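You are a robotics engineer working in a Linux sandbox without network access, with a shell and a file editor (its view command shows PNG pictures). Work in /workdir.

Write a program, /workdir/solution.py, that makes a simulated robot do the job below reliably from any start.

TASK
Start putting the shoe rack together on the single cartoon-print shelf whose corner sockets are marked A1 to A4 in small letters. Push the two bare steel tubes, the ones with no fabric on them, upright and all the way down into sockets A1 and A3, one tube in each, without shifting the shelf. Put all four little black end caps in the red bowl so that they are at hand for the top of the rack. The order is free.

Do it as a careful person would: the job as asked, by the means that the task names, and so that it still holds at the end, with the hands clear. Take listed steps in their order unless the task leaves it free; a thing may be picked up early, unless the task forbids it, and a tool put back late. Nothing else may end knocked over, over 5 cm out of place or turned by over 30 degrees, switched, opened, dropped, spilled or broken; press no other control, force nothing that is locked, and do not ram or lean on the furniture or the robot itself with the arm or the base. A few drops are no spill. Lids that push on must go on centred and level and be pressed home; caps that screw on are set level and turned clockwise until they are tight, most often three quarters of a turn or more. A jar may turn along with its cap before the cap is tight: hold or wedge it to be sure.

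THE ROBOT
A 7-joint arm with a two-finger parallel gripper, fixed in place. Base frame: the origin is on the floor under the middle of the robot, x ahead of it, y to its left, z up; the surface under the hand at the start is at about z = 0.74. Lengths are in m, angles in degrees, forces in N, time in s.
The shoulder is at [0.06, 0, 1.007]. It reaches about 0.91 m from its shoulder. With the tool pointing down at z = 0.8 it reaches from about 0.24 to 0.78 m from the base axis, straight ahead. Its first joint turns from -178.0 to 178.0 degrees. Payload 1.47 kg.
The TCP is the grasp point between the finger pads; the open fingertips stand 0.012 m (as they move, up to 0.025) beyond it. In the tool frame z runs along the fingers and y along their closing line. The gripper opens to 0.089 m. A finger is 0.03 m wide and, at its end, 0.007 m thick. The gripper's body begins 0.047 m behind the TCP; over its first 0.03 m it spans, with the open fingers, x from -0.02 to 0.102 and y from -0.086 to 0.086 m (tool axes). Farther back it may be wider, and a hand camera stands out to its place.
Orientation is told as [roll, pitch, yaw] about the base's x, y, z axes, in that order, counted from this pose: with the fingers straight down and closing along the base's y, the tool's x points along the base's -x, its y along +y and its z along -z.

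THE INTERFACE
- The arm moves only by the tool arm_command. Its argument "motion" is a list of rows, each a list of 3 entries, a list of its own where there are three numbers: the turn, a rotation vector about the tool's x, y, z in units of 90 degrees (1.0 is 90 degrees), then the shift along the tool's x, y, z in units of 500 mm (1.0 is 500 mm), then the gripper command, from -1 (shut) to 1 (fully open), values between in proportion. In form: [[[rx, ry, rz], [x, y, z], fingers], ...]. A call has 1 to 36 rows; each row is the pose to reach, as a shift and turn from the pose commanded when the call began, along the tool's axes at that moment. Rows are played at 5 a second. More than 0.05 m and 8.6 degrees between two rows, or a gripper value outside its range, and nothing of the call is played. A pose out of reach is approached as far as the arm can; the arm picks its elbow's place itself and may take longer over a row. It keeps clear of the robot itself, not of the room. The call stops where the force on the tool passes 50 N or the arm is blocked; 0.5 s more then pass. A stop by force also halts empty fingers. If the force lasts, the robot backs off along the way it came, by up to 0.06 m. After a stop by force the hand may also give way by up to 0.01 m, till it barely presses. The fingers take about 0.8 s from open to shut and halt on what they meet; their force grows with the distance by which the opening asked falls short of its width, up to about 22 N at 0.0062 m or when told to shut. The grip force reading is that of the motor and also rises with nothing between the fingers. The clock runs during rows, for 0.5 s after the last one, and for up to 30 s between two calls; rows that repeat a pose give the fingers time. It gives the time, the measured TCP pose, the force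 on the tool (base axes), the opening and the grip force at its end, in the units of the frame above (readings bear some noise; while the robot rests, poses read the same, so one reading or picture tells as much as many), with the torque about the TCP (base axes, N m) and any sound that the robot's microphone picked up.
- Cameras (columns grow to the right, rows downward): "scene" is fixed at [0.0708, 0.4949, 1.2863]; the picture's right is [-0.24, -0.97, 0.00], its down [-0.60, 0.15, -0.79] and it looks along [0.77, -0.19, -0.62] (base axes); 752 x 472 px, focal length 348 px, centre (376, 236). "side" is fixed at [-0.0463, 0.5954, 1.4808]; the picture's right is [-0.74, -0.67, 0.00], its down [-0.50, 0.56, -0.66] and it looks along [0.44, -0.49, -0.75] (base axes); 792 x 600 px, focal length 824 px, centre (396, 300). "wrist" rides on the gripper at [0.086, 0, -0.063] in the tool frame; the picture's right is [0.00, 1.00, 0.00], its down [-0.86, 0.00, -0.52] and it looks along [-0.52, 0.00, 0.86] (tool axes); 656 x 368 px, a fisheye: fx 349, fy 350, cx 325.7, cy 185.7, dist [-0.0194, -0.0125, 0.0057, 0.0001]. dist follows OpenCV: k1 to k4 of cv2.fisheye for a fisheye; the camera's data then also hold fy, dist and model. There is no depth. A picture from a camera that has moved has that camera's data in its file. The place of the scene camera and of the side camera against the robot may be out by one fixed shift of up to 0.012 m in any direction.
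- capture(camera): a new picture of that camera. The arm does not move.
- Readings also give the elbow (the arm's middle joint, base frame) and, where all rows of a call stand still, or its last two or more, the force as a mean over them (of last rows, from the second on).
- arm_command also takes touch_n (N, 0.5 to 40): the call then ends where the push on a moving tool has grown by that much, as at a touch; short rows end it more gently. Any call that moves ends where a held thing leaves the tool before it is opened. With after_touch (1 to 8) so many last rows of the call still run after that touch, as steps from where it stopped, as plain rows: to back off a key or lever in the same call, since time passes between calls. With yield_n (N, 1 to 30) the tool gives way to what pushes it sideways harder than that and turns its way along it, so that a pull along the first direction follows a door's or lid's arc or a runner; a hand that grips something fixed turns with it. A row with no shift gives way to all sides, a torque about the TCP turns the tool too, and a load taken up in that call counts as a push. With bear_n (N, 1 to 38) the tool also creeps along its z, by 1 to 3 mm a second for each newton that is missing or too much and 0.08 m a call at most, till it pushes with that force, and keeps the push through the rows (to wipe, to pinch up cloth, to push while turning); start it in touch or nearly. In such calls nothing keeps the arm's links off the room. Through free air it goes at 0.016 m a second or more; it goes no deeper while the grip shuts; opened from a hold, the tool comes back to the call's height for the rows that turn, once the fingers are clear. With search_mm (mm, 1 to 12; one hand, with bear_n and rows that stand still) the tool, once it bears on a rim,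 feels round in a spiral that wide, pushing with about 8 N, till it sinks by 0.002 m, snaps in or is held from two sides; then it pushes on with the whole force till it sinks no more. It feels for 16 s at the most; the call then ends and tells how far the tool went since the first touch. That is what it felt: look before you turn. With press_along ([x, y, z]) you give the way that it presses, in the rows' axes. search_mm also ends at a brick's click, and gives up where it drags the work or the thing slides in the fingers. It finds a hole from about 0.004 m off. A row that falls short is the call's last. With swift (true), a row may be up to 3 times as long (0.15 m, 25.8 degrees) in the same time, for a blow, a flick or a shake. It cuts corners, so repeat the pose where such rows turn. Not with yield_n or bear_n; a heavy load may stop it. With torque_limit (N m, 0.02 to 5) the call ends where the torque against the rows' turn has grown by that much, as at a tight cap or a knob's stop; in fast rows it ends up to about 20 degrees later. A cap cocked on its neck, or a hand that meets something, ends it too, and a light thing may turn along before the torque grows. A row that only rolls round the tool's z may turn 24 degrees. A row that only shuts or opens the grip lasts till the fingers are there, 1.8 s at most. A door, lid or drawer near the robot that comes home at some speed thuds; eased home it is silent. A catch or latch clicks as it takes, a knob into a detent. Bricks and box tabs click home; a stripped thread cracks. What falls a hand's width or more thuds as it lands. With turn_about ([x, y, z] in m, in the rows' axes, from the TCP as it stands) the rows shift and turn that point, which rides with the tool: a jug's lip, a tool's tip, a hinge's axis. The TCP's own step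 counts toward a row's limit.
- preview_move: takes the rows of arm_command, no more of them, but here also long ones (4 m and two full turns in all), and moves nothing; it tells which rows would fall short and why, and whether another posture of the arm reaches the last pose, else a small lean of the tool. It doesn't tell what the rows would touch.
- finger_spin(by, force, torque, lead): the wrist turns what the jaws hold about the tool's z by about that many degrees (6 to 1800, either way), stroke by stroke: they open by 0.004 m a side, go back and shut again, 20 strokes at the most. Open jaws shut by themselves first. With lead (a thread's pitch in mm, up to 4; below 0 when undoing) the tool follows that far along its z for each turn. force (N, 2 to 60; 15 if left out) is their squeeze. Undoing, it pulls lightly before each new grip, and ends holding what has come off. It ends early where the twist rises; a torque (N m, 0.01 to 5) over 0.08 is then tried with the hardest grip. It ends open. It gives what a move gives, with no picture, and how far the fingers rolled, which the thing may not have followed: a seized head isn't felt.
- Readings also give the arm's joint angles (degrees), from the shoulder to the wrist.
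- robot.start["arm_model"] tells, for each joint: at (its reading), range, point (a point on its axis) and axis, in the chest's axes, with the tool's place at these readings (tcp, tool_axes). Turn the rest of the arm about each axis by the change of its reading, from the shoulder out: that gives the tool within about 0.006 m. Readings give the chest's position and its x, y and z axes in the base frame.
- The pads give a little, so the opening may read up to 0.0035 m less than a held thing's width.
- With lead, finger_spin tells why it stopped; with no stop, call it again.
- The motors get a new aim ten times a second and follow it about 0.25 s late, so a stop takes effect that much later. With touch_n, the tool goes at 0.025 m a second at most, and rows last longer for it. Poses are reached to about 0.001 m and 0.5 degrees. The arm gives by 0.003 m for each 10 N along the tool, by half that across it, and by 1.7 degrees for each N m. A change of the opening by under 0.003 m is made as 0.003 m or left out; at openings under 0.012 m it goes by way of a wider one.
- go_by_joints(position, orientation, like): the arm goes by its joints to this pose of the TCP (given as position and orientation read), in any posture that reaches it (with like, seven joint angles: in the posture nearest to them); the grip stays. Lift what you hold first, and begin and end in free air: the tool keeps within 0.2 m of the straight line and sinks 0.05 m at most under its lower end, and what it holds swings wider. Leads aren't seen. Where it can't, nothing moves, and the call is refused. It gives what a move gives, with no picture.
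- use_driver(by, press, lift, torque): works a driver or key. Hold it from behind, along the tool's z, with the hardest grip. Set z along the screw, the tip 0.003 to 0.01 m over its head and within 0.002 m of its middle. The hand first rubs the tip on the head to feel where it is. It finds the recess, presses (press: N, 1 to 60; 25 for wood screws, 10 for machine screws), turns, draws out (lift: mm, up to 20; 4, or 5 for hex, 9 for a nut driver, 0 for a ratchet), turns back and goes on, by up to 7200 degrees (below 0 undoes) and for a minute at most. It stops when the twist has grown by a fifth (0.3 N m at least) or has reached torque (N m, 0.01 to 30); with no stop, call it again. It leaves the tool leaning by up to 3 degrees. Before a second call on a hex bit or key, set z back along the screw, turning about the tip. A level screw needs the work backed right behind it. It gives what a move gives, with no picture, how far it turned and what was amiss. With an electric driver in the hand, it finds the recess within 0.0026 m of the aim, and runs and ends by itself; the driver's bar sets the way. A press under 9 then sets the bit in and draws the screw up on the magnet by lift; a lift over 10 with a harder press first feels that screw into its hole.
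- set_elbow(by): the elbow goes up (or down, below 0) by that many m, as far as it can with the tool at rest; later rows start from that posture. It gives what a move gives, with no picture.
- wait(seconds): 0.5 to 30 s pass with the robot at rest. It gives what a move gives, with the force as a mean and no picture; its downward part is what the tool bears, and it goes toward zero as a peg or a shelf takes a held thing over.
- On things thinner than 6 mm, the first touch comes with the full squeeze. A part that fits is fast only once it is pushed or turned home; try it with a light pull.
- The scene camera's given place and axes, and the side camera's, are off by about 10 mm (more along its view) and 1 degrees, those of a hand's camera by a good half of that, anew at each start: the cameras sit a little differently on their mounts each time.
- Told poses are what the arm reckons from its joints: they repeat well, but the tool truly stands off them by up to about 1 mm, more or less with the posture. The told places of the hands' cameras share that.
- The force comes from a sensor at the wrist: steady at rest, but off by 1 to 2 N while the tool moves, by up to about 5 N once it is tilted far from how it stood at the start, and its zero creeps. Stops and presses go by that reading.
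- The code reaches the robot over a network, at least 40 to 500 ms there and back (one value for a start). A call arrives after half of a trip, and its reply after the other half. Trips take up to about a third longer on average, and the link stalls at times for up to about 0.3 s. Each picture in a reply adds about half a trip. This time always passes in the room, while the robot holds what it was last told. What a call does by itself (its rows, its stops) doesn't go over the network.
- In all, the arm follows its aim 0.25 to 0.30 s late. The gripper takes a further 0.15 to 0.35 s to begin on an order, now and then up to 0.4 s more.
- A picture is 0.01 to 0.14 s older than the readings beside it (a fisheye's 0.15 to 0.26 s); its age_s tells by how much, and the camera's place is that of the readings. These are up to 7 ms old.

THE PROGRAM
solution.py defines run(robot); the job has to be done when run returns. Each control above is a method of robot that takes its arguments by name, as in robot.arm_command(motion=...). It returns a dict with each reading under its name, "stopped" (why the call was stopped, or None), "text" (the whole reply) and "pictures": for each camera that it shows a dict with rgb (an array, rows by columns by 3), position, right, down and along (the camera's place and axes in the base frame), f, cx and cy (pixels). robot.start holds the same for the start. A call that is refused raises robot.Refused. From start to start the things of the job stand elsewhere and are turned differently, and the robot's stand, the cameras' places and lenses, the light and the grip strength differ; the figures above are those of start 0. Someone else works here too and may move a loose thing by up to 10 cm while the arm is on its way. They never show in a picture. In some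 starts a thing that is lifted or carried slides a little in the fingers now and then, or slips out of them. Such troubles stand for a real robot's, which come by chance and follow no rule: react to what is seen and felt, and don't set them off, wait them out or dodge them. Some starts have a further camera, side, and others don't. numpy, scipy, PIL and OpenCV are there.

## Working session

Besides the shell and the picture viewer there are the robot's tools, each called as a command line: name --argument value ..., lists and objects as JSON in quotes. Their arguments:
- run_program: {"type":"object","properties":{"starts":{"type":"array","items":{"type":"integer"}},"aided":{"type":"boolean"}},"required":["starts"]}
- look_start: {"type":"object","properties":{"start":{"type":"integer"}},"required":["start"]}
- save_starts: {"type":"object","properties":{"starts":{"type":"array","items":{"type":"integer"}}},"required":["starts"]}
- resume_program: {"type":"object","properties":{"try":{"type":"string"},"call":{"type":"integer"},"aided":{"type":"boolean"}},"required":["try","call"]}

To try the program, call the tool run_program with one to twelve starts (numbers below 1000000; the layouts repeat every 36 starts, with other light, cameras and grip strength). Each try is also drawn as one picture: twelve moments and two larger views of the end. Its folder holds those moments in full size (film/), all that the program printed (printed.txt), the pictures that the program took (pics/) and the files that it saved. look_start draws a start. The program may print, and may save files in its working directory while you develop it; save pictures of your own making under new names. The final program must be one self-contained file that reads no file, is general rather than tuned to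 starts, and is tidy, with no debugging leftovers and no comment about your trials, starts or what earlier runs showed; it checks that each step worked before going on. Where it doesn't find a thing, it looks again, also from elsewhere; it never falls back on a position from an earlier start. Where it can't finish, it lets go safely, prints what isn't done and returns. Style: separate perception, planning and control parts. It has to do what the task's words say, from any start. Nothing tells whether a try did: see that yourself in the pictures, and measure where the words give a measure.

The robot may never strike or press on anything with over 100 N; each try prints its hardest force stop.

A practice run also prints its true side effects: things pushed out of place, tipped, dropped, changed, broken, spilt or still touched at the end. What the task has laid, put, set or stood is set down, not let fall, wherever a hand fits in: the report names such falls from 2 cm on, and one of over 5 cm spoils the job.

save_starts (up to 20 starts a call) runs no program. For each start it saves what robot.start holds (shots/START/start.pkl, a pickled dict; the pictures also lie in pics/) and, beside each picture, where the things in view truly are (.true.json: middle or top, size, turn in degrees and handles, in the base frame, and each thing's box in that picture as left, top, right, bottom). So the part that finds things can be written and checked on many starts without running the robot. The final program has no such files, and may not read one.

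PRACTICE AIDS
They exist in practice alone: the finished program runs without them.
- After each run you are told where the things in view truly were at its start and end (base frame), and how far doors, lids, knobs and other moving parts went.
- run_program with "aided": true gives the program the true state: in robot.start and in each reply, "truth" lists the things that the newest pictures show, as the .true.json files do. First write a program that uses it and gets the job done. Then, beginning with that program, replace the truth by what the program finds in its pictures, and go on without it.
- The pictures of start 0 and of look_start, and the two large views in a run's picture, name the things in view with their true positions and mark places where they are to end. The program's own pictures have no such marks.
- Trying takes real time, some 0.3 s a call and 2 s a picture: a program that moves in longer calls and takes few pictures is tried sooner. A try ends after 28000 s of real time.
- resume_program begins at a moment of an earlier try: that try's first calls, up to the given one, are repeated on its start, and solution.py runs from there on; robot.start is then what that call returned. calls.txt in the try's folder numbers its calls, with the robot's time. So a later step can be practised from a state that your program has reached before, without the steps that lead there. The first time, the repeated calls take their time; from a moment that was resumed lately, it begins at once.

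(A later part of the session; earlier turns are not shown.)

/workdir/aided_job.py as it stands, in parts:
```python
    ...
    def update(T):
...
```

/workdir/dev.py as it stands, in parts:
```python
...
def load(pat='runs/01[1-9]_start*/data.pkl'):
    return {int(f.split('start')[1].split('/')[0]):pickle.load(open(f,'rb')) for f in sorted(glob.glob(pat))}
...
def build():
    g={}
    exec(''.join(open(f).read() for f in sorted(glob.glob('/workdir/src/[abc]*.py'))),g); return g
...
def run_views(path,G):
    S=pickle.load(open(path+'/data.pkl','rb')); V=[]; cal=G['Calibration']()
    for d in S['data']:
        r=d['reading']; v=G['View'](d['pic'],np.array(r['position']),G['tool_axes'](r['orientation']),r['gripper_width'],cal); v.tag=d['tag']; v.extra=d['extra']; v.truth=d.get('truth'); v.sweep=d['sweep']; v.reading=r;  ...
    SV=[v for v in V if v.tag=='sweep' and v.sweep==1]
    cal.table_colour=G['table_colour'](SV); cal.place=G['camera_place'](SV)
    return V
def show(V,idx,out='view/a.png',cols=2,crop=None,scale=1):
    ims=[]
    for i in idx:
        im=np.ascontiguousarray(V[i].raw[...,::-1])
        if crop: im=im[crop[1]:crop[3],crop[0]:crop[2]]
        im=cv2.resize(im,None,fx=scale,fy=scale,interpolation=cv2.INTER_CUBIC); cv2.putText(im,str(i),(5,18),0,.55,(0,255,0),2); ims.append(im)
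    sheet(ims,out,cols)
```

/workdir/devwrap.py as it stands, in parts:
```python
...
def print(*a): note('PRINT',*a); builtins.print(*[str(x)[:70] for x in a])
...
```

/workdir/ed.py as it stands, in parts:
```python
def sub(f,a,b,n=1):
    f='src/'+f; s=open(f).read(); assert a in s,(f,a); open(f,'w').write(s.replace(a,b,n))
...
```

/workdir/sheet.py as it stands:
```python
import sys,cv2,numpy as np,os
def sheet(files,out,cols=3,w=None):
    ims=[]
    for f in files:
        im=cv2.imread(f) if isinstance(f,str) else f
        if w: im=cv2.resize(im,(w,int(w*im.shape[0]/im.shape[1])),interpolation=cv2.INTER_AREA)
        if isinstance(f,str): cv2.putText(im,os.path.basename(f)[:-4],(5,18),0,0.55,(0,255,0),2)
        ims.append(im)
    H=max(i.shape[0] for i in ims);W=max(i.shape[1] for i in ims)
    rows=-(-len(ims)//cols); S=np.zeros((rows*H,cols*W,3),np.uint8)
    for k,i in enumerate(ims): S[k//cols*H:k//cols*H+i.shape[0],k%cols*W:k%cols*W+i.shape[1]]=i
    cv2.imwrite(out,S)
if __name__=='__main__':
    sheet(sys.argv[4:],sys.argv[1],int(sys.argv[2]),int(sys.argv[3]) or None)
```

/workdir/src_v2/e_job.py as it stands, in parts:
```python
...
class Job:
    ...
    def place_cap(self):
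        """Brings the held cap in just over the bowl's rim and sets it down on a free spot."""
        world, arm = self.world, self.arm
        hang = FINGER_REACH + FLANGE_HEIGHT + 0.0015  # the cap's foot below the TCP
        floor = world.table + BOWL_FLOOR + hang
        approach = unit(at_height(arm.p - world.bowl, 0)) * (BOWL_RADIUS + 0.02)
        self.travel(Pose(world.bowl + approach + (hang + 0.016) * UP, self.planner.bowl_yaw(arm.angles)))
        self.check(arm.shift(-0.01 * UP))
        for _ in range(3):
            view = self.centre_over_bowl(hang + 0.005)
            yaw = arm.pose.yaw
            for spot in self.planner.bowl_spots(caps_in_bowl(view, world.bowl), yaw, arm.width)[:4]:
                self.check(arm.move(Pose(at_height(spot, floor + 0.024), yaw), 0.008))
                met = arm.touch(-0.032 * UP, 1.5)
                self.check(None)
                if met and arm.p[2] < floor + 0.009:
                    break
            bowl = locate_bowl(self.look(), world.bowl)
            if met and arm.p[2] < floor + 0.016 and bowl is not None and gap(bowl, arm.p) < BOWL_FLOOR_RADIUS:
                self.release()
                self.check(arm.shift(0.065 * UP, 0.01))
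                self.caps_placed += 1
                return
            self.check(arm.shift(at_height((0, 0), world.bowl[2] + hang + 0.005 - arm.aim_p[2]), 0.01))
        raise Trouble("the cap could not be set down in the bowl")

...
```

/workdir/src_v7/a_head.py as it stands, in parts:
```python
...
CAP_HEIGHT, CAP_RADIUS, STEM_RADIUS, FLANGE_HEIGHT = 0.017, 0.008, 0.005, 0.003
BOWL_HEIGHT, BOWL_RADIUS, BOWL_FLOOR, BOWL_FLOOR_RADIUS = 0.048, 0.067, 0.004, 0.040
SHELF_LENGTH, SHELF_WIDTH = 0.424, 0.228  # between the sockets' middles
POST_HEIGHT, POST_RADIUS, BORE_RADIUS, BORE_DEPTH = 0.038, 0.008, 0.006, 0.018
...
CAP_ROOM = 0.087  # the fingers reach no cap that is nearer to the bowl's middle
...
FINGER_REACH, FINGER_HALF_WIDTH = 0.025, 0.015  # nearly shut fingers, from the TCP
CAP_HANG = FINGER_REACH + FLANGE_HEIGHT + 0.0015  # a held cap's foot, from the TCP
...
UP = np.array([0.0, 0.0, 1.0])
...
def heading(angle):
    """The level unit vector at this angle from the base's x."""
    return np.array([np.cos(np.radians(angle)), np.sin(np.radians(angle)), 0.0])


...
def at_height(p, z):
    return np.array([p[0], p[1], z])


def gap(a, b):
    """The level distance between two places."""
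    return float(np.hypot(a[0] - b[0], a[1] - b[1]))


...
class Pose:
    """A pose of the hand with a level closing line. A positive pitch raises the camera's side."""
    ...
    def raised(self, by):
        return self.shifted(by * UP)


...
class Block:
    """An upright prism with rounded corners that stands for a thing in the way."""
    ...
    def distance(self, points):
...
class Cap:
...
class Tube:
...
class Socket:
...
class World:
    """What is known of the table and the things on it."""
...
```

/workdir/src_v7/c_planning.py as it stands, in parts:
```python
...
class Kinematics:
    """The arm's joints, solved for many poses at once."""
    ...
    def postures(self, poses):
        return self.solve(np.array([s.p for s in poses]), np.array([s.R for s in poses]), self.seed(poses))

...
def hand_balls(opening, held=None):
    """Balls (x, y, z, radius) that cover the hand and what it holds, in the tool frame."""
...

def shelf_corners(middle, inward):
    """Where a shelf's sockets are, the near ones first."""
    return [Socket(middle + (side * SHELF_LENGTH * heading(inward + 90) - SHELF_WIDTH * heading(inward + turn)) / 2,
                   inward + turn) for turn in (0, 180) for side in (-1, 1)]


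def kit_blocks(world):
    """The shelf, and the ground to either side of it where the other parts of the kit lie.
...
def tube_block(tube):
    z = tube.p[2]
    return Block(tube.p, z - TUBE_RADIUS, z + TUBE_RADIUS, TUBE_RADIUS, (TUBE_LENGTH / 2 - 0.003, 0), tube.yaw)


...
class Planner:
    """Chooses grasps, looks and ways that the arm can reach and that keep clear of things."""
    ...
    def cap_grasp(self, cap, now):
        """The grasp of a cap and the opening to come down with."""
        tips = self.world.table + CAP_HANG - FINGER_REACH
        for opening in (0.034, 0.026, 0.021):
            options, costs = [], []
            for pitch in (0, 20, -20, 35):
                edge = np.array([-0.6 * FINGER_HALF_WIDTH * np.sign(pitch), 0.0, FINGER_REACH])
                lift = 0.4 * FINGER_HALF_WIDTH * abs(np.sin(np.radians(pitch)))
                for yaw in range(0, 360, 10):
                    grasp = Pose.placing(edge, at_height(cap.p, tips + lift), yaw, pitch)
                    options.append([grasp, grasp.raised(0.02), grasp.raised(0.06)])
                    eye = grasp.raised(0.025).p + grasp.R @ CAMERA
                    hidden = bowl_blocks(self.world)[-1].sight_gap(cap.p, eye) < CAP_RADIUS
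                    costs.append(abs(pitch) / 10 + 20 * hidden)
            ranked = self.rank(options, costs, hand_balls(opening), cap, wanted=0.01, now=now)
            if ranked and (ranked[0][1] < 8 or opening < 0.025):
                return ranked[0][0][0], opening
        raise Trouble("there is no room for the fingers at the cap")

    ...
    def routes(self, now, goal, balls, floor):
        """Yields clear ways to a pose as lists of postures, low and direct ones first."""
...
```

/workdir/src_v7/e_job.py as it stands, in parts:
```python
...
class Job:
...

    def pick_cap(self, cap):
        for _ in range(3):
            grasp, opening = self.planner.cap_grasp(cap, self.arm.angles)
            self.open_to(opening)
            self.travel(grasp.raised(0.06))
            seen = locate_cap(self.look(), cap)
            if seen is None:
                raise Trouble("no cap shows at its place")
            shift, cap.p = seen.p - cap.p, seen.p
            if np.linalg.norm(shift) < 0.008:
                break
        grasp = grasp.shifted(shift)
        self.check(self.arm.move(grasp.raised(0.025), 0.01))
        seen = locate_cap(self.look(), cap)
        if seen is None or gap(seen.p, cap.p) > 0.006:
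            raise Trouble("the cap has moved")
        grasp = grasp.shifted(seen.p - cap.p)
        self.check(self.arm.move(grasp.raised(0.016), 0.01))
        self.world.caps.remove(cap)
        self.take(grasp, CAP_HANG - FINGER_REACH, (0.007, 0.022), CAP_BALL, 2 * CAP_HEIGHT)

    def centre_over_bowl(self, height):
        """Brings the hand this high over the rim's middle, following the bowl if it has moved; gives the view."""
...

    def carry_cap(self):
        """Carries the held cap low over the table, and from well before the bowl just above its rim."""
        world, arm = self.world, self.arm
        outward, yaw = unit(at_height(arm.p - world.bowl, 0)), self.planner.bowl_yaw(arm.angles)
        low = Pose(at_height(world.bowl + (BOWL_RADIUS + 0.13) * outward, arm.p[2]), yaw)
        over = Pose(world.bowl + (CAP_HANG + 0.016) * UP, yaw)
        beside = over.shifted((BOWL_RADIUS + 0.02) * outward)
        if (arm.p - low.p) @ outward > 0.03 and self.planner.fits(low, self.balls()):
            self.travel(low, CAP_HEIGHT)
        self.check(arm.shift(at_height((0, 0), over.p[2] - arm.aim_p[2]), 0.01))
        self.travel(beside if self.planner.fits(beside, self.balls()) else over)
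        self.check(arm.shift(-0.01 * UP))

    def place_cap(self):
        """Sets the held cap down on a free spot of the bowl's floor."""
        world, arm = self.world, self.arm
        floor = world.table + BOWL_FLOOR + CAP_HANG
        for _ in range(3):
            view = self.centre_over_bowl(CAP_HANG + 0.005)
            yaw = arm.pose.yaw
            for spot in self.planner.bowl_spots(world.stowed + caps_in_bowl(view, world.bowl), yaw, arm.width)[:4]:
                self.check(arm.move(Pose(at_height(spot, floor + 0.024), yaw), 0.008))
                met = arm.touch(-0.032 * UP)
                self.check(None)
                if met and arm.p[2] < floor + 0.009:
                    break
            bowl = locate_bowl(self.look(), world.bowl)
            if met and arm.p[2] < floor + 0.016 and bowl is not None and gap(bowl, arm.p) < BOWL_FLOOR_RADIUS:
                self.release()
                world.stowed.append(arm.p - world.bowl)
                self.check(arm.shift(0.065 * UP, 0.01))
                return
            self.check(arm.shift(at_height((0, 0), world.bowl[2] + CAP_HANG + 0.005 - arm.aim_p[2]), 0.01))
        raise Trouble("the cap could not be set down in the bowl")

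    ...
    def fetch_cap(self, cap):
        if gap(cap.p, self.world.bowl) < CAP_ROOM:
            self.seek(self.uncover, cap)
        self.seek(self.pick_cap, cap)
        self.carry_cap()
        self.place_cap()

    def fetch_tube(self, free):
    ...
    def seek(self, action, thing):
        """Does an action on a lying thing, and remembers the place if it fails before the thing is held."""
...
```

View /workdir/runs/046_start1012/film.png

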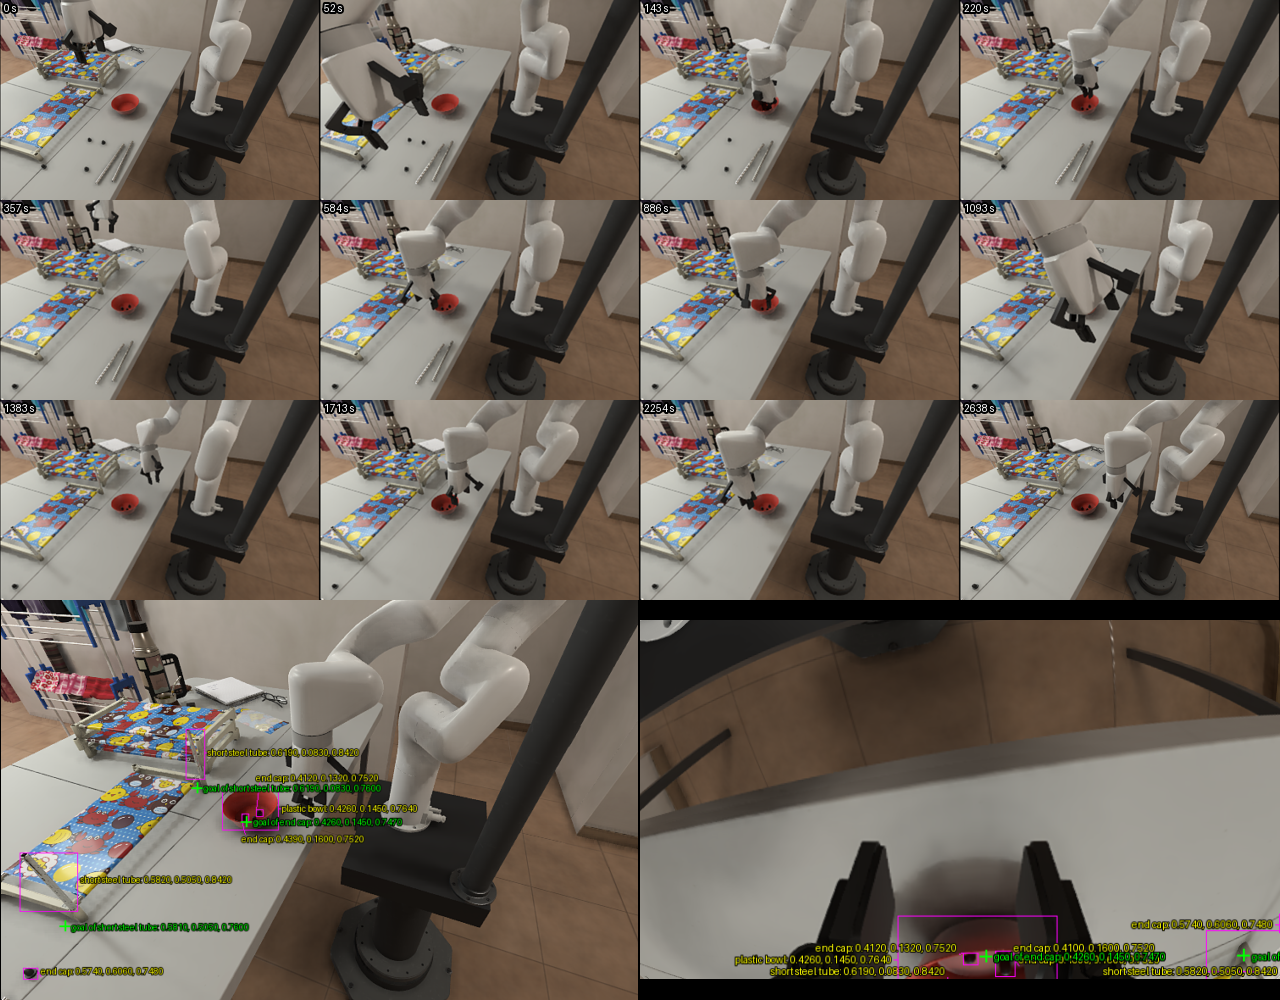

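```bash
cd /workdir && python3 - <<'E'
import json,glob
for f in sorted(glob.glob('/workdir/runs/046_start1012/pics/*wrist.json'),key=lambda f:int(f.split('/')[-1].split('_')[0]))[:62]:
    d=json.load(open(f))
    print(f.split('/')[-1][:4], [round(x,2) for x in d['position']],end=' ')
E
ls; cat dev.py | head -60
```

```text
000_ [0.35, 0.25, 1.14] 004_ [0.58, 0.0, 1.19] 009_ [0.53, -0.21, 1.19] 014_ [0.41, -0.38, 1.19] 018_ [0.22, -0.49, 1.19] 023_ [0.01, -0.52, 1.19] 032_ [0.53, 0.21, 1.19] 037_ [0.41, 0.39, 1.19] 042_ [0.22, 0.49, 1.19] 046_ [0.01, 0.52, 1.19] 054_ [0.61, 0.08, 1.0] 060_ [0.58, 0.5, 1.0] 066_ [0.42, 0.14, 0.99] 072_ [0.33, 0.42, 0.94] 076_ [0.29, 0.4, 0.94] 081_ [0.46, 0.29, 0.89] 084_ [0.46, 0.3, 0.86] 098_ [0.42, 0.06, 0.88] 102_ [0.41, 0.07, 0.84] 111_ [0.5, 0.29, 0.89] 114_ [0.5, 0.29, 0.86] 128_ [0.42, 0.06, 0.88] 133_ [0.44, 0.07, 0.83] 141_ [0.44, 0.4, 0.89] 144_ [0.44, 0.4, 0.86] 158_ [0.42, 0.06, 0.88] 162_ [0.41, 0.05, 0.83] 171_ [0.62, 0.49, 0.89] 175_ [0.63, 0.5, 0.86] 185_ [0.5, 0.09, 1.14] 188_ [0.5, -0.09, 1.14] 192_ [0.42, -0.26, 1.14] 197_ [0.28, -0.39, 1.14] 200_ [0.11, -0.45, 1.14] 207_ [0.42, 0.26, 1.14] 211_ [0.28, 0.39, 1.14] 214_ [0.11, 0.45, 1.14] 219_ [-0.08, 0.43, 1.14] 224_ [0.42, 0.15, 0.99] 229_ [0.33, 0.42, 0.94] 232_ [0.29, 0.39, 0.94] 241_ [0.64, -0.06, 1.14] 245_ [0.56, -0.29, 1.14] 249_ [0.4, -0.47, 1.14] 253_ [0.18, -0.57, 1.14] 261_ [0.61, 0.18, 1.14] 265_ [0.49, 0.39, 1.14] 269_ [0.3, 0.53, 1.14] 273_ [0.06, 0.58, 1.14] 279_ [0.43, 0.15, 0.99] 284_ [0.33, 0.42, 0.95] 287_ [0.29, 0.39, 0.94] 295_ [0.58, 0.0, 1.19] 300_ [0.53, -0.21, 1.19] 304_ [0.41, -0.38, 1.19] 308_ [0.22, -0.49, 1.19] 312_ [0.01, -0.52, 1.19] 320_ [0.53, 0.21, 1.19] 324_ [0.41, 0.39, 1.19] 328_ [0.22, 0.49, 1.19] 332_ [0.01, 0.52, 1.19] 337_ [0.42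, 0.15, 0.99] __pycache__
_a.py
aided_job.py
ba.py
collect_job.py
dev.py
devwrap.py
ed.py
exp_head.py
final_v7.py
lib.py
log.txt
mk.sh
pics
runs
scen_ahead.py
scen_bowl.py
scen_lean.py
scen_only.py
scen_ret.py
scen_trace.py
scen_tubes.py
sheet.py
shelfset.pkl
shots
solution.py
src
src_v1
src_v2
src_v3
src_v4
src_v5
src_v6
src_v7
start0
summ.sh
t_bowl.py
t_cal.py
t_cam2.py
t_cam3.py
t_cam4.py
t_ft.py
t_loc.py
t_row.py
t_sh2.py
t_sh3.py
t_sh4.py
t_shelf.py
t_shift.py
t_shset.py
t_shvar.py
t_slip.py
t_survey.py
t_sweepset.py
t_tilt.py
t_tubeset.py
t_tubeshow.py
t_way.py
tab.py
tubeset.pkl
view
import pickle,glob,numpy as np,cv2,os
from sheet import sheet
np.set_printoptions(precision=1,suppress=True,linewidth=200)
def load(pat='runs/01[1-9]_start*/data.pkl'):
    return {int(f.split('start')[1].split('/')[0]):pickle.load(open(f,'rb')) for f in sorted(glob.glob(pat))}
def bgr(d): return np.ascontiguousarray(d['pic']['rgb'][...,::-1])
def build():
    g={}
    exec(''.join(open(f).read() for f in sorted(glob.glob('/workdir/src/[abc]*.py'))),g); return g
def views(S,G):
    V=[]; cal=G['Calibration']()
    for d in S['data']:
        r=d['reading']; v=G['View'](d['pic'],np.array(r['position']),G['tool_axes'](r['orientation']),r['gripper_width'],cal); v.tag=d['tag']; v.extra=d['extra']; v.truth=d.get('truth'); V.append(v)
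    SV=[v for v in V if v.tag=='survey']
    cal.table_colour=G['table_colour'](SV); cal.place=G['camera_place'](SV)
    return V
def truth(S,name): return [t for t in S['things'] if name in t['name']]
def u8(a): return np.ascontiguousarray(np.clip(a,0,255).astype(np.uint8)[...,::-1]) if a.ndim==3 else cv2.cvtColor(np.clip(a,0,255).astype(np.uint8),cv2.COLOR_GRAY2BGR)
def run_views(path,G):
    S=pickle.load(open(path+'/data.pkl','rb')); V=[]; cal=G['Calibration']()
    for d in S['data']:
        r=d['reading']; v=G['View'](d['pic'],np.array(r['position']),G['tool_axes'](r['orientation']),r['gripper_width'],cal); v.tag=d['tag']; v.extra=d['extra']; v.truth=d.get('truth'); v.sweep=d['sweep']; v.reading=r; V.append(v)
    SV=[v for v in V if v.tag=='sweep' and v.sweep==1]
    cal.table_colour=G['table_colour'](SV); cal.place=G['camera_place'](SV)
    return V
def show(V,idx,out='view/a.png',cols=2,crop=None,scale=1):
    ims=[]
    for i in idx:
        im=np.ascontiguousarray(V[i].raw[...,::-1])
        if crop: im=im[crop[1]:crop[3],crop[0]:crop[2]]
        im=cv2.resize(im,None,fx=scale,fy=scale,interpolation=cv2.INTER_CUBIC); cv2.putText(im,str(i),(5,18),0,.55,(0,255,0),2); ims.append(im)
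    sheet(ims,out,cols)
```

```bash
cd /workdir && ls shots | sort -n | tr '\n' ' '; echo; ls shots/4 shots/4/pics; nproc; cat ed.py; python3 - <<'E'
import json,glob
for f in glob.glob('/workdir/shots/4/pics/*.true.json'):
    d=json.load(open(f)); 
    L=d if isinstance(d,list) else d.get('things',d)
    print(f)
    for t in L: print('  ',{k:v for k,v in t.items() if k in('name','centre','top','size','turn','yaw','turn_deg')})
    break
E
```

```text
0 1 2 3 4 5 6 7 8 9 10 11 12 13 14 15 16 17 
shots/4:
pics
start.pkl

shots/4/pics:
000_scene.json
000_scene.png
000_scene.true.json
000_side.json
000_side.png
000_side.true.json
000_wrist.json
000_wrist.png
000_wrist.true.json
2
def sub(f,a,b,n=1):
    f='src/'+f; s=open(f).read(); assert a in s,(f,a); open(f,'w').write(s.replace(a,b,n))
def between(f,a,b,new):
    f='src/'+f; s=open(f).read(); i=s.index(a); j=s.index(b,i); open(f,'w').write(s[:i]+new+s[j:])
/workdir/shots/4/pics/000_wrist.true.json
   {'name': 'short steel tube', 'centre': [0.327, 0.421, 0.745], 'size': [0.165, 0.01, 0.01], 'yaw': 88.0}
   {'name': 'socket marked A1', 'top': [0.62, 0.084, 0.76], 'size': [0.012, 0.012], 'yaw': 5.0}
   {'name': 'short steel tube', 'centre': [0.29, 0.396, 0.745], 'size': [0.165, 0.01, 0.01], 'yaw': -85.0}
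   {'name': 'socket marked A3', 'top': [0.583, 0.506, 0.76], 'size': [0.012, 0.012], 'yaw': 5.0}
   {'name': 'end cap', 'centre': [0.469, 0.371, 0.748], 'size': [0.016, 0.016, 0.017], 'yaw': -124.0}
   {'name': 'plastic bowl', 'centre': [0.425, 0.145, 0.764], 'size': [0.136, 0.133, 0.048], 'yaw': -175.0}
   {'name': 'end cap', 'centre': [0.407, 0.361, 0.748], 'size': [0.016, 0.016, 0.017], 'yaw': -102.0}
   {'name': 'end cap', 'centre': [0.545, 0.524, 0.748], 'size': [0.016, 0.016, 0.017], 'yaw': -175.0}
   {'name': 'end cap', 'centre': [0.394, 0.476, 0.748], 'size': [0.016, 0.016, 0.017], 'yaw': 36.0}
```

save_starts --starts '[18,19,20,21,22,23,24,25,26,27,28,29,30,31,32,33,34,35]'

```text
shots/18: start.pkl, pics/000_scene.true.json, pics/000_wrist.true.json, pics/000_side.true.json
shots/19: start.pkl, pics/000_scene.true.json, pics/000_wrist.true.json, pics/000_side.true.json
shots/20: start.pkl, pics/000_scene.true.json, pics/000_wrist.true.json, pics/000_side.true.json
shots/21: start.pkl, pics/000_scene.true.json, pics/000_wrist.true.json, pics/000_side.true.json
shots/22: start.pkl, pics/000_scene.true.json, pics/000_wrist.true.json, pics/000_side.true.json
shots/23: start.pkl, pics/000_scene.true.json, pics/000_wrist.true.json, pics/000_side.true.json
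shots/24: start.pkl, pics/000_scene.true.json, pics/000_wrist.true.json, pics/000_side.true.json
shots/25: start.pkl, pics/000_scene.true.json, pics/000_wrist.true.json, pics/000_side.true.json
shots/26: start.pkl, pics/000_scene.true.json, pics/000_wrist.true.json, pics/000_side.true.json
shots/27: start.pkl, pics/000_scene.true.json, pics/000_wrist.true.json, pics/000_side.true.json
shots/28: start.pkl, pics/000_scene.true.json, pics/000_wrist.true.json, pics/000_side.true.json
shots/29: start.pkl, pics/000_scene.true.json, pics/000_wrist.true.json, pics/000_side.true.json
shots/30: start.pkl, pics/000_scene.true.json, pics/000_wrist.true.json, pics/000_side.true.json
shots/31: start.pkl, pics/000_scene.true.json, pics/000_wrist.true.json, pics/000_side.true.json
shots/32: start.pkl, pics/000_scene.true.json, pics/000_wrist.true.json, pics/000_side.true.json
shots/33: start.pkl, pics/000_scene.true.json, pics/000_wrist.true.json, pics/000_side.true.json
shots/34: start.pkl, pics/000_scene.true.json, pics/000_wrist.true.json, pics/000_side.true.json
shots/35: start.pkl, pics/000_scene.true.json, pics/000_wrist.true.json, pics/000_side.true.json
```

```bash
cd /workdir && cat lib.py | head -60; python3 - <<'E'
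import cv2,numpy as np
ims=[cv2.imread(f'/workdir/runs/046_start1012/pics/{n:03d}_wrist.png') for n in (171,175,211,269)]
cv2.imwrite('/tmp/m.png',np.vstack([np.hstack(ims[:2]),np.hstack(ims[2:])]))
E
```

```text
import numpy as np, time
from scipy.spatial.transform import Rotation as Rot
np.set_printoptions(precision=2,suppress=True,linewidth=200)
R0=np.diag([-1.,1,-1])
def pose(r): return np.array(r['position']), Rot.from_euler('xyz',r['orientation'],degrees=True).as_matrix()@R0
def RR(yaw,pitch=0): return Rot.from_euler('xyz',[0,pitch,yaw],degrees=True).as_matrix()@R0
def rpy(R): return Rot.from_matrix(R@R0).as_euler('xyz',degrees=True).tolist()
class Arm:
    def __init__(s,robot):
        s.robot=robot; s.r=robot.start; s.pc,s.Rc=pose(s.r); s.g=1
    def move(s,p,R=None,g=None,hold=0,step=.04,quiet=False,**k):
        p=np.array(p,float); R=s.Rc if R is None else R; g=s.g if g is None else g; s.g=g
        d=s.Rc.T@(p-s.pc); w=Rot.from_matrix(s.Rc.T@R).as_rotvec(degrees=True)
        n=int(max(1,np.ceil(np.linalg.norm(d)/step),np.ceil(np.linalg.norm(w)/8)))
        rows=[[(w*i/n/90).tolist(),(d*i/n/.5).tolist(),g] for i in range(1,n+1)]
        rows+=rows[-1:]*hold
        s.r=r=s.robot.arm_command(motion=rows,**k)
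        pm,Rm=pose(r)
        if not quiet: print(p*1e3,'at',pm*1e3,Rot.from_matrix(Rm@R.T).as_rotvec(degrees=True),r['contact_force'],r['ft_torque'],r['gripper_width'],r['grip_force'],r['joint angles'],r['time_s'],(r['stopped'] or '')[:90])
        s.pc,s.Rc=(p,R) if not r['stopped'] else (pm,R if np.linalg.norm(w)<.01 else Rm)
        return r
    def joints(s,p,R,like=None):
        k={} if like is None else dict(like=list(like))
        s.r=s.robot.go_by_joints(position=list(map(float,p)),orientation=rpy(R),**k); s.pc,s.Rc=np.array(p,float),R
        print('joints',s.r['position'],s.r['joint angles'],s.r['time_s'],s.r['stopped'])
    def wait(s,t=.5):
        s.r=s.robot.wait(seconds=t); print('   wait',s.r['position'],s.r['contact_force'],s.r['ft_torque']); return s.r
```

View /tmp/m.png

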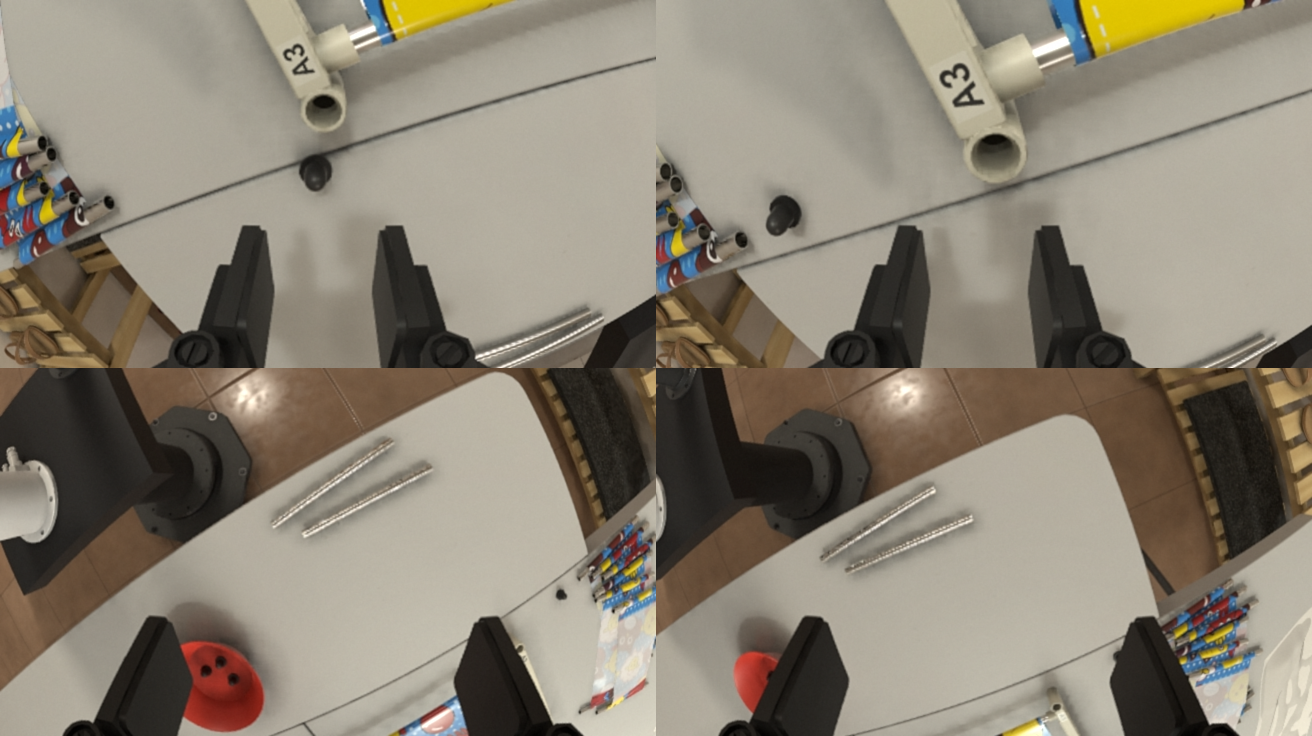

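```bash
cd /workdir && cat > t_moved.py <<'E'
import json,glob,pickle,sys,numpy as np
from dev import build
G=build(); globals().update({k:v for k,v in G.items() if not k.startswith('__')})
def layout(n):
    T=[]
    for f in glob.glob(f'shots/{n}/pics/*.true.json'):
        d=json.load(open(f)); L=d if isinstance(d,list) else d.get('things',d)
        for t in L:
            p=np.array(t.get('centre',t.get('top',[0,0,0])))
            if not any(o['name']==t['name'] and np.linalg.norm(o['p']-p)<.003 for o in T): T.append(dict(t,p=p))
    return T
def world_of(n):
    T=layout(n); w=World(); f=lambda s:[t for t in T if s in t['name']]
    a1,a3=f('marked A1')[0],f('marked A3')[0]; yaw=a1['yaw']
    w.shelf=(at_height((a1['p']+a3['p']+SHELF_WIDTH*heading(yaw))/2,.74+POST_HEIGHT),yaw)
    w.sockets={'A1':Socket(at_height(a1['p'],.778),yaw),'A3':Socket(at_height(a3['p'],.778),yaw)}
    w.bowl=at_height(f('bowl')[0]['p'],.788)
    w.tubes=[Tube(t['p'],t['yaw'],1.) for t in f('short steel')]
    w.caps=[Cap(at_height(t['p'],.745),1.) for t in f('end cap')]
    return w
def possible(w,p,cap):
    mid,yaw=w.shelf; a3=w.sockets['A3'].p
    bl=kit_blocks(w)[:1]+[Block(s.p+heading(yaw)*SHELF_WIDTH/2,.74,.78,POST_RADIUS,(SHELF_WIDTH/2,0),yaw) for s in w.sockets.values()]+[tube_block(t) for t in w.tubes]+[Block(c.p,.74,.76,CAP_RADIUS) for c in w.caps if c is not cap]
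    bl+=[Block(a3+heading(yaw+90)*.23+heading(yaw)*.15,.74,.76,0,(.16,.1),yaw),Block(w.bowl,.74,.79,BOWL_RADIUS)]
    return min(b.distance(p) for b in bl)>CAP_RADIUS+.005
if __name__=='__main__':
    kin=Kinematics(pickle.load(open('shots/4/start.pkl','rb'))); rng=np.random.default_rng(0); N=bad=0
    for n in range(36):
        try: w=world_of(n)
        except IndexError: print(n,'incomplete'); continue
        pl=Planner(kin,w); now=kin.postures([Pose(np.array([.4,.2,.95]),0)])[0][0]
        for cap in w.caps:
            p0=cap.p.copy()
            for k in range(12):
                cap.p=p0+rng.uniform(.06,.1)*heading(30*k+rng.uniform(0,30))
                if not possible(w,cap.p,cap): continue
                N+=1
                kd=min(b.distance(cap.p) for b in kit_blocks(w)); r=gap(cap.p,kin.shoulder)
                if kd>.06 and .25<r<.68 and min(tube_block(t).distance(cap.p) for t in w.tubes)>.03: continue
                why=''
                if not(.14<r<float(sys.argv[1]) and kd>.005): why='filter'
                elif gap(cap.p,w.bowl)>=CAP_ROOM:
                    try:
                        g,o=pl.cap_grasp(cap,now)
                        if next(pl.routes(now,g.raised(.06),hand_balls(o),.038),None) is None: why='route'
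                    except Trouble: why='grasp'
                if why: bad+=1; print(n,why,(cap.p[:2]*1e3).round(),f'r {r:.3f} kit {kd:.3f}',flush=True)
            cap.p=p0
    print(N,bad)
E
time python3 t_moved.py 0.8
```

```text
3 grasp [538. 548.] r 0.727 kit 0.007
4 grasp [629. 550.] r 0.792 kit 0.010
4 filter [607. 588.] r 0.804 kit 0.000
4 grasp [574. 597.] r 0.788 kit 0.021
4 grasp [583. 444.] r 0.686 kit 0.014
16 grasp [688. 487.] r 0.794 kit 0.018
16 filter [674. 517.] r 0.802 kit 0.000
1550 7
real	1m19.172s
user	1m19.081s
sys	0m0.092s
```

```bash
cd /workdir && python3 - <<'E'
import json,glob
for f in sorted(glob.glob('/workdir/runs/046_start1016/pics/*wrist.json'),key=lambda f:int(f.split('/')[-1].split('_')[0]))[30:]:
    d=json.load(open(f))
    print(f.split('/')[-1][:3], [round(x,3) for x in d['position']],[round(x,2) for x in d['along']])
E
sed -n 178,330p runs/046_start1016/calls.txt | awk '{printf "%s:%s:%s ",$1,$2,substr($4,1,3)}'
```

```text
198 [0.441, 0.054, 0.836] [-0.0, -0.52, -0.85]
207 [0.461, 0.305, 0.944] [-0.23, -0.08, -0.97]
210 [0.46, 0.305, 0.894] [-0.23, -0.08, -0.97]
222 [0.401, 0.454, 0.86] [0.96, 0.17, -0.22]
225 [0.469, 0.388, 0.854] [0.96, 0.17, -0.22]
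228 [0.46, 0.402, 0.854] [0.96, 0.17, -0.22]
232 [0.451, 0.416, 0.854] [0.96, 0.17, -0.22]
236 [0.493, 0.487, 0.837] [0.96, 0.17, -0.22]
240 [0.44, 0.46, 0.857] [0.95, 0.17, -0.28]
282 [0.499, 0.094, 1.139] [0.04, -0.19, -0.98]
285 [0.499, -0.093, 1.14] [-0.04, -0.19, -0.98]
289 [0.423, -0.264, 1.139] [-0.12, -0.15, -0.98]
293 [0.284, -0.39, 1.139] [-0.17, -0.1, -0.98]
297 [0.106, -0.447, 1.139] [-0.2, -0.02, -0.98]
303 [0.422, 0.264, 1.139] [0.11, -0.16, -0.98]
307 [0.285, 0.389, 1.139] [0.17, -0.1, -0.98]
310 [0.107, 0.447, 1.139] [0.19, -0.02, -0.98]
314 [-0.079, 0.428, 1.139] [0.18, 0.06, -0.98]
321 [0.45, -0.047, 0.987] [-0.03, -0.19, -0.98]
326 [0.331, 0.215, 0.944] [0.03, -0.19, -0.98]
331 [0.326, 0.217, 0.944] [-0.24, -0.04, -0.97]
334 [0.323, 0.219, 0.894] [-0.24, -0.04, -0.97]
347 [0.48, 0.188, 0.881] [0.84, -0.49, -0.23]
350 [0.519, 0.265, 0.875] [0.84, -0.49, -0.23]
353 [0.512, 0.25, 0.876] [0.84, -0.49, -0.23]
356 [0.506, 0.234, 0.876] [0.84, -0.49, -0.23]
360 [0.54, 0.156, 0.855] [0.84, -0.49, -0.23]
365 [0.5, 0.177, 0.869] [0.84, -0.48, -0.25]
406 [0.636, -0.06, 1.139] [-0.02, -0.19, -0.98]
410 [0.561, -0.29, 1.14] [-0.1, -0.16, -0.98]
414 [0.402, -0.468, 1.139] [-0.16, -0.11, -0.98]
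418 [0.18, -0.567, 1.139] [-0.19, -0.04, -0.98]
426 [0.61, 0.179, 1.139] [0.06, -0.19, -0.98]
430 [0.49, 0.388, 1.139] [0.13, -0.14, -0.98]
434 [0.295, 0.53, 1.139] [0.18, -0.08, -0.98]
438 [0.059, 0.581, 1.139] [0.19, 0.0, -0.98]
444 [0.451, -0.046, 0.987] [-0.09, -0.17, -0.98]
464 [0.451, -0.047, 0.987] [0.1, -0.17, -0.98]
178:269.9:cap 179:272.2:arm 180:273.3:wai 181:273.3:cap 182:274.7:arm 183:277.0:arm 184:277.8:arm 185:280.2:arm 186:282.2:arm 187:284.0:go_ 188:285.5:go_ 189:287.0:go_ 190:288.5:go_ 191:289.5:wai 192:289.6:cap 193:291.8:arm 194:292.8:wai 195:292.9:cap 196:293.9:arm 197:295.0:wai 198:295.0:cap 199:296.1:arm 200:297.1:wai 201:297.2:cap 202:299.4:arm 203:303.4:arm 204:304.4:wai 205:304.5:cap 206:305.7:arm 207:307.5:arm 208:308.6:wai 209:308.7:cap 210:310.9:arm 211:311.8:arm 212:312.6:arm 213:313.3:arm 214:314.1:arm 215:314.9:arm 216:315.7:arm 217:318.1:arm 218:320.1:arm 219:322.1:arm 220:323.1:arm 221:325.4:arm 222:326.5:arm 223:329.1:arm 224:329.8:arm 225:331.6:arm 226:333.9:arm 227:335.2:arm 228:337.0:arm 229:338.4:go_ 230:339.9:go_ 231:341.2:arm 232:343.5:arm 233:349.0:arm 234:350.2:arm 235:352.0:arm 236:359.3:arm 237:360.5:arm 238:362.1:arm 239:363.5:arm 240:365.5:arm 241:366.3:arm 242:368.5:arm 243:369.8:go_ 244:371.0:go_ 245:372.1:go_ 246:373.2:wai 247:373.3:cap 248:375.6:go_ 249:376.6:wai 250:376.7:cap 251:378.2:go_ 252:379.7:go_ 253:380.7:wai 254:380.8:cap 255:383.4:go_ 256:384.5:go_ 257:385.5:wai 258:385.6:cap 259:387.4:go_ 260:388.5:wai 261:388.5:cap 262:390.0:go_ 263:391.9:go_ 264:393.3:go_ 265:395.1:go_ 266:396.1:wai 267:396.2:cap 268:398.7:go_ 269:400.5:go_ 270:401.6:wai 271:401.7:cap 272:403.3:go_ 273:404.4:wai 274:404.4:cap 275:406.1:go_ 276:407.6:go_ 277:408.7:wai 278:408.8:cap 279:411.5:go_ 280:413.8:go_ 281:415.3:go_ 282:416.8:go_ 283:417.8:wai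 284:417.9:cap 285:443.1:go_ 286:444.4:go_ 287:445.4:wai 288:445.5:cap 289:449.6:arm 290:451.1:go_ 291:452.4:go_ 292:453.5:wai 293:453.6:cap 294:455.8:arm 295:456.9:wai 296:456.9:cap 297:458.2:arm 298:460.5:arm 299:461.3:arm 300:462.9:arm 301:464.9:arm 302:466.7:go_ 303:468.0:go_ 304:469.4:go_ 305:470.9:go_ 306:471.9:go_ 307:472.9:wai 308:473.0:cap 309:474.9:arm 310:476.0:wai 311:476.1:cap 312:477.1:arm 313:478.2:wai 314:478.3:cap 315:479.4:arm 316:480.4:wai 317:480.6:cap 318:482.9:arm 319:487.1:arm 320:488.1:wai 321:488.2:cap 322:489.4:arm 323:491.0:arm 324:492.1:wai 325:492.1:cap 326:494.2:arm 327:496.6:arm 328:498.6:arm 329:500.4:arm 330:501.2:arm 
```

```bash
cd /workdir && python3 - <<'E'
from ed import *
sub('c_planning.py',"""            for pitch in (0, 20, -20, 35):
                edge = np.array([-0.6 * FINGER_HALF_WIDTH * np.sign(pitch), 0.0, FINGER_REACH])
                lift = 0.4 * FINGER_HALF_WIDTH * abs(np.sin(np.radians(pitch)))
""","""            for pitch in (0, 20, -20, 35, 50):
                inset = 0.4 * FINGER_HALF_WIDTH * np.cos(np.radians(pitch))  # from the fingers' lowest corner
                edge = np.array([(inset - FINGER_HALF_WIDTH) * np.sign(pitch), 0.0, FINGER_REACH])
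                lift = inset * abs(np.sin(np.radians(pitch)))
""")
E
time python3 t_moved.py 0.85
```

```text
3 grasp [538. 548.] r 0.727 kit 0.007
4 grasp [629. 550.] r 0.792 kit 0.010
4 filter [607. 588.] r 0.804 kit 0.000
4 grasp [583. 444.] r 0.686 kit 0.014
16 grasp [688. 487.] r 0.794 kit 0.018
16 filter [674. 517.] r 0.802 kit 0.000
1550 6
real	1m39.213s
user	1m38.725s
sys	0m0.520s
```

```bash
cd /workdir && python3 - <<'E'
from ed import *
sub('c_planning.py',"""def shelf_corners(middle, inward):""","""def cap_hang(pitch):
    \"\"\"How far below the upright hand's TCP a cap reaches that was taken at this pitch.\"\"\"
    return CAP_HANG + CAP_RADIUS * abs(np.sin(np.radians(pitch)))


def shelf_corners(middle, inward):""")
sub('e_job.py',"< 0.8\n","< 0.85\n")
sub('e_job.py',"""    def pick_cap(self, cap):
""","""    def pick_cap(self, cap):
        \"\"\"Takes a cap by its stem; gives how far it will hang below the TCP.\"\"\"
""")
sub('e_job.py',"""CAP_BALL, 2 * CAP_HEIGHT)
""","""CAP_BALL, 2 * CAP_HEIGHT)
        return cap_hang(grasp.pitch)
""")
sub('e_job.py',"def carry_cap(self):","def carry_cap(self, hang):")
sub('e_job.py',"over = Pose(world.bowl + (CAP_HANG + 0.016) * UP, yaw)","over = Pose(world.bowl + (hang + 0.016) * UP, yaw)")
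sub('e_job.py',"def place_cap(self):","def place_cap(self, hang):")
sub('e_job.py',"floor = world.table + BOWL_FLOOR + CAP_HANG","floor = world.table + BOWL_FLOOR + hang")
sub('e_job.py',"view = self.centre_over_bowl(CAP_HANG + 0.005)","view = self.centre_over_bowl(hang + 0.005)")
sub('e_job.py',"world.bowl[2] + CAP_HANG + 0.005 - arm.aim_p[2]","world.bowl[2] + hang + 0.005 - arm.aim_p[2]")
sub('e_job.py',"""        self.seek(self.pick_cap, cap)
        self.carry_cap()
        self.place_cap()
""","""        hang = self.seek(self.pick_cap, cap)
        self.carry_cap(hang)
        self.place_cap(hang)
""")
E
diff -r src_v7 src; ./mk.sh; python3 - <<'E'
import json
print(json.load(open('/workdir/runs/046_start1012/pics/175_wrist.json')))
E
sed -n 146,160p runs/046_start1012/calls.txt; grep -n capture runs/046_start1012/calls.txt | sed -n 26,30p
```

```text
diff -r src_v7/c_planning.py src/c_planning.py
100a101,105
> def cap_hang(pitch):
>     """How far below the upright hand's TCP a cap reaches that was taken at this pitch."""
>     return CAP_HANG + CAP_RADIUS * abs(np.sin(np.radians(pitch)))
> 
> 
256,258c261,264
<             for pitch in (0, 20, -20, 35):
<                 edge = np.array([-0.6 * FINGER_HALF_WIDTH * np.sign(pitch), 0.0, FINGER_REACH])
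<                 lift = 0.4 * FINGER_HALF_WIDTH * abs(np.sin(np.radians(pitch)))
---
>             for pitch in (0, 20, -20, 35, 50):
>                 inset = 0.4 * FINGER_HALF_WIDTH * np.cos(np.radians(pitch))  # from the fingers' lowest corner
>                 edge = np.array([(inset - FINGER_HALF_WIDTH) * np.sign(pitch), 0.0, FINGER_REACH])
>                 lift = inset * abs(np.sin(np.radians(pitch)))
diff -r src_v7/e_job.py src/e_job.py
129c129
<         return sorted((thing for thing in found if 0.14 < gap(thing.p, self.kin.shoulder) < 0.8
---
>         return sorted((thing for thing in found if 0.14 < gap(thing.p, self.kin.shoulder) < 0.85
253a254
>         """Takes a cap by its stem; gives how far it will hang below the TCP."""
272a274
>         return cap_hang(grasp.pitch)
287c289
<     def carry_cap(self):
---
>     def carry_cap(self, hang):
292c294
<         over = Pose(world.bowl + (CAP_HANG + 0.016) * UP, yaw)
---
>         over = Pose(world.bowl + (hang + 0.016) * UP, yaw)
300c302
<     def place_cap(self):
---
>     def place_cap(self, hang):
303c305
<         floor = world.table + BOWL_FLOOR + CAP_HANG
---
>         floor = world.table + BOWL_FLOOR + hang
305c307
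<             view = self.centre_over_bowl(CAP_HANG + 0.005)
---
>             view = self.centre_over_bowl(hang + 0.005)
319c321
<             self.check(arm.shift(at_height((0, 0), world.bowl[2] + CAP_HANG + 0.005 - arm.aim_p[2]), 0.01))
---
>             self.check(arm.shift(at_height((0, 0), world.bowl[2] + hang + 0.005 - arm.aim_p[2]), 0.01))
478,480c480,482
<         self.seek(self.pick_cap, cap)
<         self.carry_cap()
<         self.place_cap()
---
>         hang = self.seek(self.pick_cap, cap)
>         self.carry_cap(hang)
>         self.place_cap(hang)
{'position': [0.6257, 0.4955, 0.8563], 'right': [-0.3407, -0.9402, 0.0033], 'down': [-0.804, 0.2932, 0.5173], 'along': [-0.4873, 0.1736, -0.8558], 'f': 349.0, 'cx': 325.7, 'cy': 185.7, 'fy': 350.0, 'dist': [-0.0194, -0.0125, 0.0057, 0.0001], 'model': 'fisheye', 'age_s': 0.179}
146 231.6 s arm_command
147 232.6 s wait
148 232.7 s capture
149 235.0 s arm_command
150 236.8 s arm_command
151 238.8 s arm_command
152 241.2 s go_by_joints
153 243.2 s go_by_joints
154 245.2 s go_by_joints
155 247.2 s go_by_joints
156 248.2 s wait
157 248.3 s capture
158 250.7 s go_by_joints
159 251.8 s wait
160 251.8 s capture
137:137 216.3 s capture
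145:145 229.2 s capture
148:148 232.7 s capture
157:157 248.3 s capture
160:160 251.8 s capture
```

resume_program --try "046_start1012" --call 151 --aided true

```text
start 1012: the program ran to its end; ended at 568 s after 213 calls; force stops 0; side effects: none; picture: runs/048_start1012/film.png
truly, at the start (base frame, m): short steel tube middle [0.327, 0.421, 0.745], turned 88.0 degrees; socket marked A1 top [0.62, 0.084, 0.76], turned 5.0 degrees; short steel tube middle [0.29, 0.396, 0.745], turned -85.0 degrees; socket marked A3 top [0.583, 0.506, 0.76], turned 5.0 degrees; end cap middle [0.469, 0.371, 0.748], turned -124.0 degrees; plastic bowl middle [0.425, 0.145, 0.764], turned -175.0 degrees; end cap middle [0.407, 0.361, 0.748], turned -102.0 degrees; end cap middle [0.545, 0.524, 0.748], turned -175.0 degrees; end cap middle [0.394, 0.476, 0.748], turned 36.0 degrees; A-marked shoe rack shelf middle [0.715, 0.305, 0.759], turned 5.0 degrees
truly, at the end (base frame, m): short steel tube middle [0.62, 0.085, 0.842], turned 16.0 degrees; socket marked A1 top [0.62, 0.085, 0.76], turned 5.0 degrees; short steel tube middle [0.585, 0.507, 0.842], turned -117.0 degrees; socket marked A3 top [0.585, 0.507, 0.76], turned 5.0 degrees; end cap middle [0.44, 0.161, 0.752], turned -145.0 degrees; plastic bowl middle [0.426, 0.145, 0.764], turned -175.0 degrees; end cap middle [0.411, 0.16, 0.752], turned -142.0 degrees; end cap middle [0.439, 0.141, 0.752], turned 102.0 degrees; end cap middle [0.413, 0.133, 0.752], turned 5.0 degrees; A-marked shoe rack shelf middle [0.716, 0.306, 0.759], turned 5.0 degrees
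Done: the tubes stand in A1 and A3 and the caps are in the bowl.
```

```bash
cd /workdir && head -30 runs/048_start1012/log.txt | cut -c1-210; python3 - <<'E'
from dev import *
G=build(); V=run_views('runs/048_start1012',G)
idx=[i for i,v in enumerate(V) if v.tag in('pick_cap','centre_over_bowl','place_cap')][:4]
print(idx,[V[i].reading['orientation'] for i in idx]); show(V,idx)
E
```

```text
[284 v8] camera_place [ 77.7   1.2 -58. ]
[295 v9] locate_socket 0.9025 [ 8.4 -2.7  0. ] err [-0. -1.]
[295 v9] read_mark A1
[302 v10] locate_socket 0.9191 [ 1.5 -4.8  0. ] err [ 0.5 -2.1]
[302 v10] read_mark A3
[308 v11] locate_bowl [ 0.  -1.5  0. ] err [-0.5 -2.3]
[308 v11] caps_in_bowl 3 [ 14.7  16.1 -14.   16.1 -11.9 -11.2]
[308 v11] likeliest [(0.87, [572, 602]), (0.29, [454, 678]), (0.25, [252, 284]), (0.25, [252, 314]), (0.25, [254, 250]), (0.25, [576, -378])]
[308 v11] likeliest [(0.76, [330, 420]), (0.68, [290, 392]), (0.43, [550, 444]), (0.41, [550, 464]), (0.41, [550, 260]), (0.4, [552, 122])]
[336 v12] locate_tube 0.4840 [-4.1 -1.1  0. ] -1.0000 err [-0.7 -2. ]
[336 v12] locate_tube 0.5443 [-3.6 -0.3  0. ] -1.5000 err [-0.1 -1.1]
[339 v13] locate_tube 0.4804 [-0.9  2.3  0. ] 2.0000 err [-0.4 -1.5]
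[339 v13] locate_tube 0.4648 [-0.7  2.5  0. ] 2.5000 err [-0.2 -1.3]
[348 v14] locate_cap [0. 3. 0.] err [-1.5 -0.8]
[350 v15] locate_cap [0. 1. 0.] err [-1.5  0.2]
[355 v15] touch 2.0000 True from 0.7877 to 0.7677 F [0.2, 0.7, -0.6] w 0.0212
[372 v16] locate_bowl [0.  1.5 0. ] err [-0.5 -0.8]
[372 v16] caps_in_bowl 1 [-12.6  -9.8]
[377 v16] touch 2.0000 True from 0.8038 to 0.7810 F [1.0, -0.3, 0.4] w 0.0104
[378 v17] locate_bowl [ 1.5 -1.5  0. ] err [ 1.  -2.3]
[381 v17] MOVED end cap [439. 141. 752.] call 92 arm_command [439.7 130.2 846. ]
[390 v18] locate_tube 0.6311 [-0.7  1.   0. ] 0.0000 err [-0.8 -0.1]
[394 v19] locate_tube 0.5862 [ 2.1 -1.2  0. ] 0.0000 err [ 1.3 -1.3]
[398 v19] touch 2.0000 True from 0.7813 to 0.7682 F [-0.2, 0.6, 0.2] w 0.0320
[411 v20] locate_socket 0.7837 [ 1.2 -0.6  0. ] err [ 1.2 -1.6]
[419 v23] sight_tip 0.6699 [323.5  59.3] [323.5  58.1]
[425 v23] touch 2.0000 True from 0.8894 to 0.8757 F [0.4, 1.4, -0.7] w 0.0100
[426 v24] point_at_level [50.7 -0.  88.1] -44.3772 c [-7.  -0.  29.1] true c [-5.3  0.7 28. ] tilt 91 foot 0.778
[430 v25] locate_socket 0.8279 [0.3 0.3 0. ] err [ 1.5 -1.3]
[440 v25] touch 2.0000 False from 0.8799 to 0.8719 F [-0.1, 1.0, -1.5] w 0.0100
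[14, 15, 16, 17] [[0.2, 50.0, 180.0], [0.2, 50.0, 180.0], [-0.1, 0.1, 89.9], [-0.1, 0.1, 89.9]]
```

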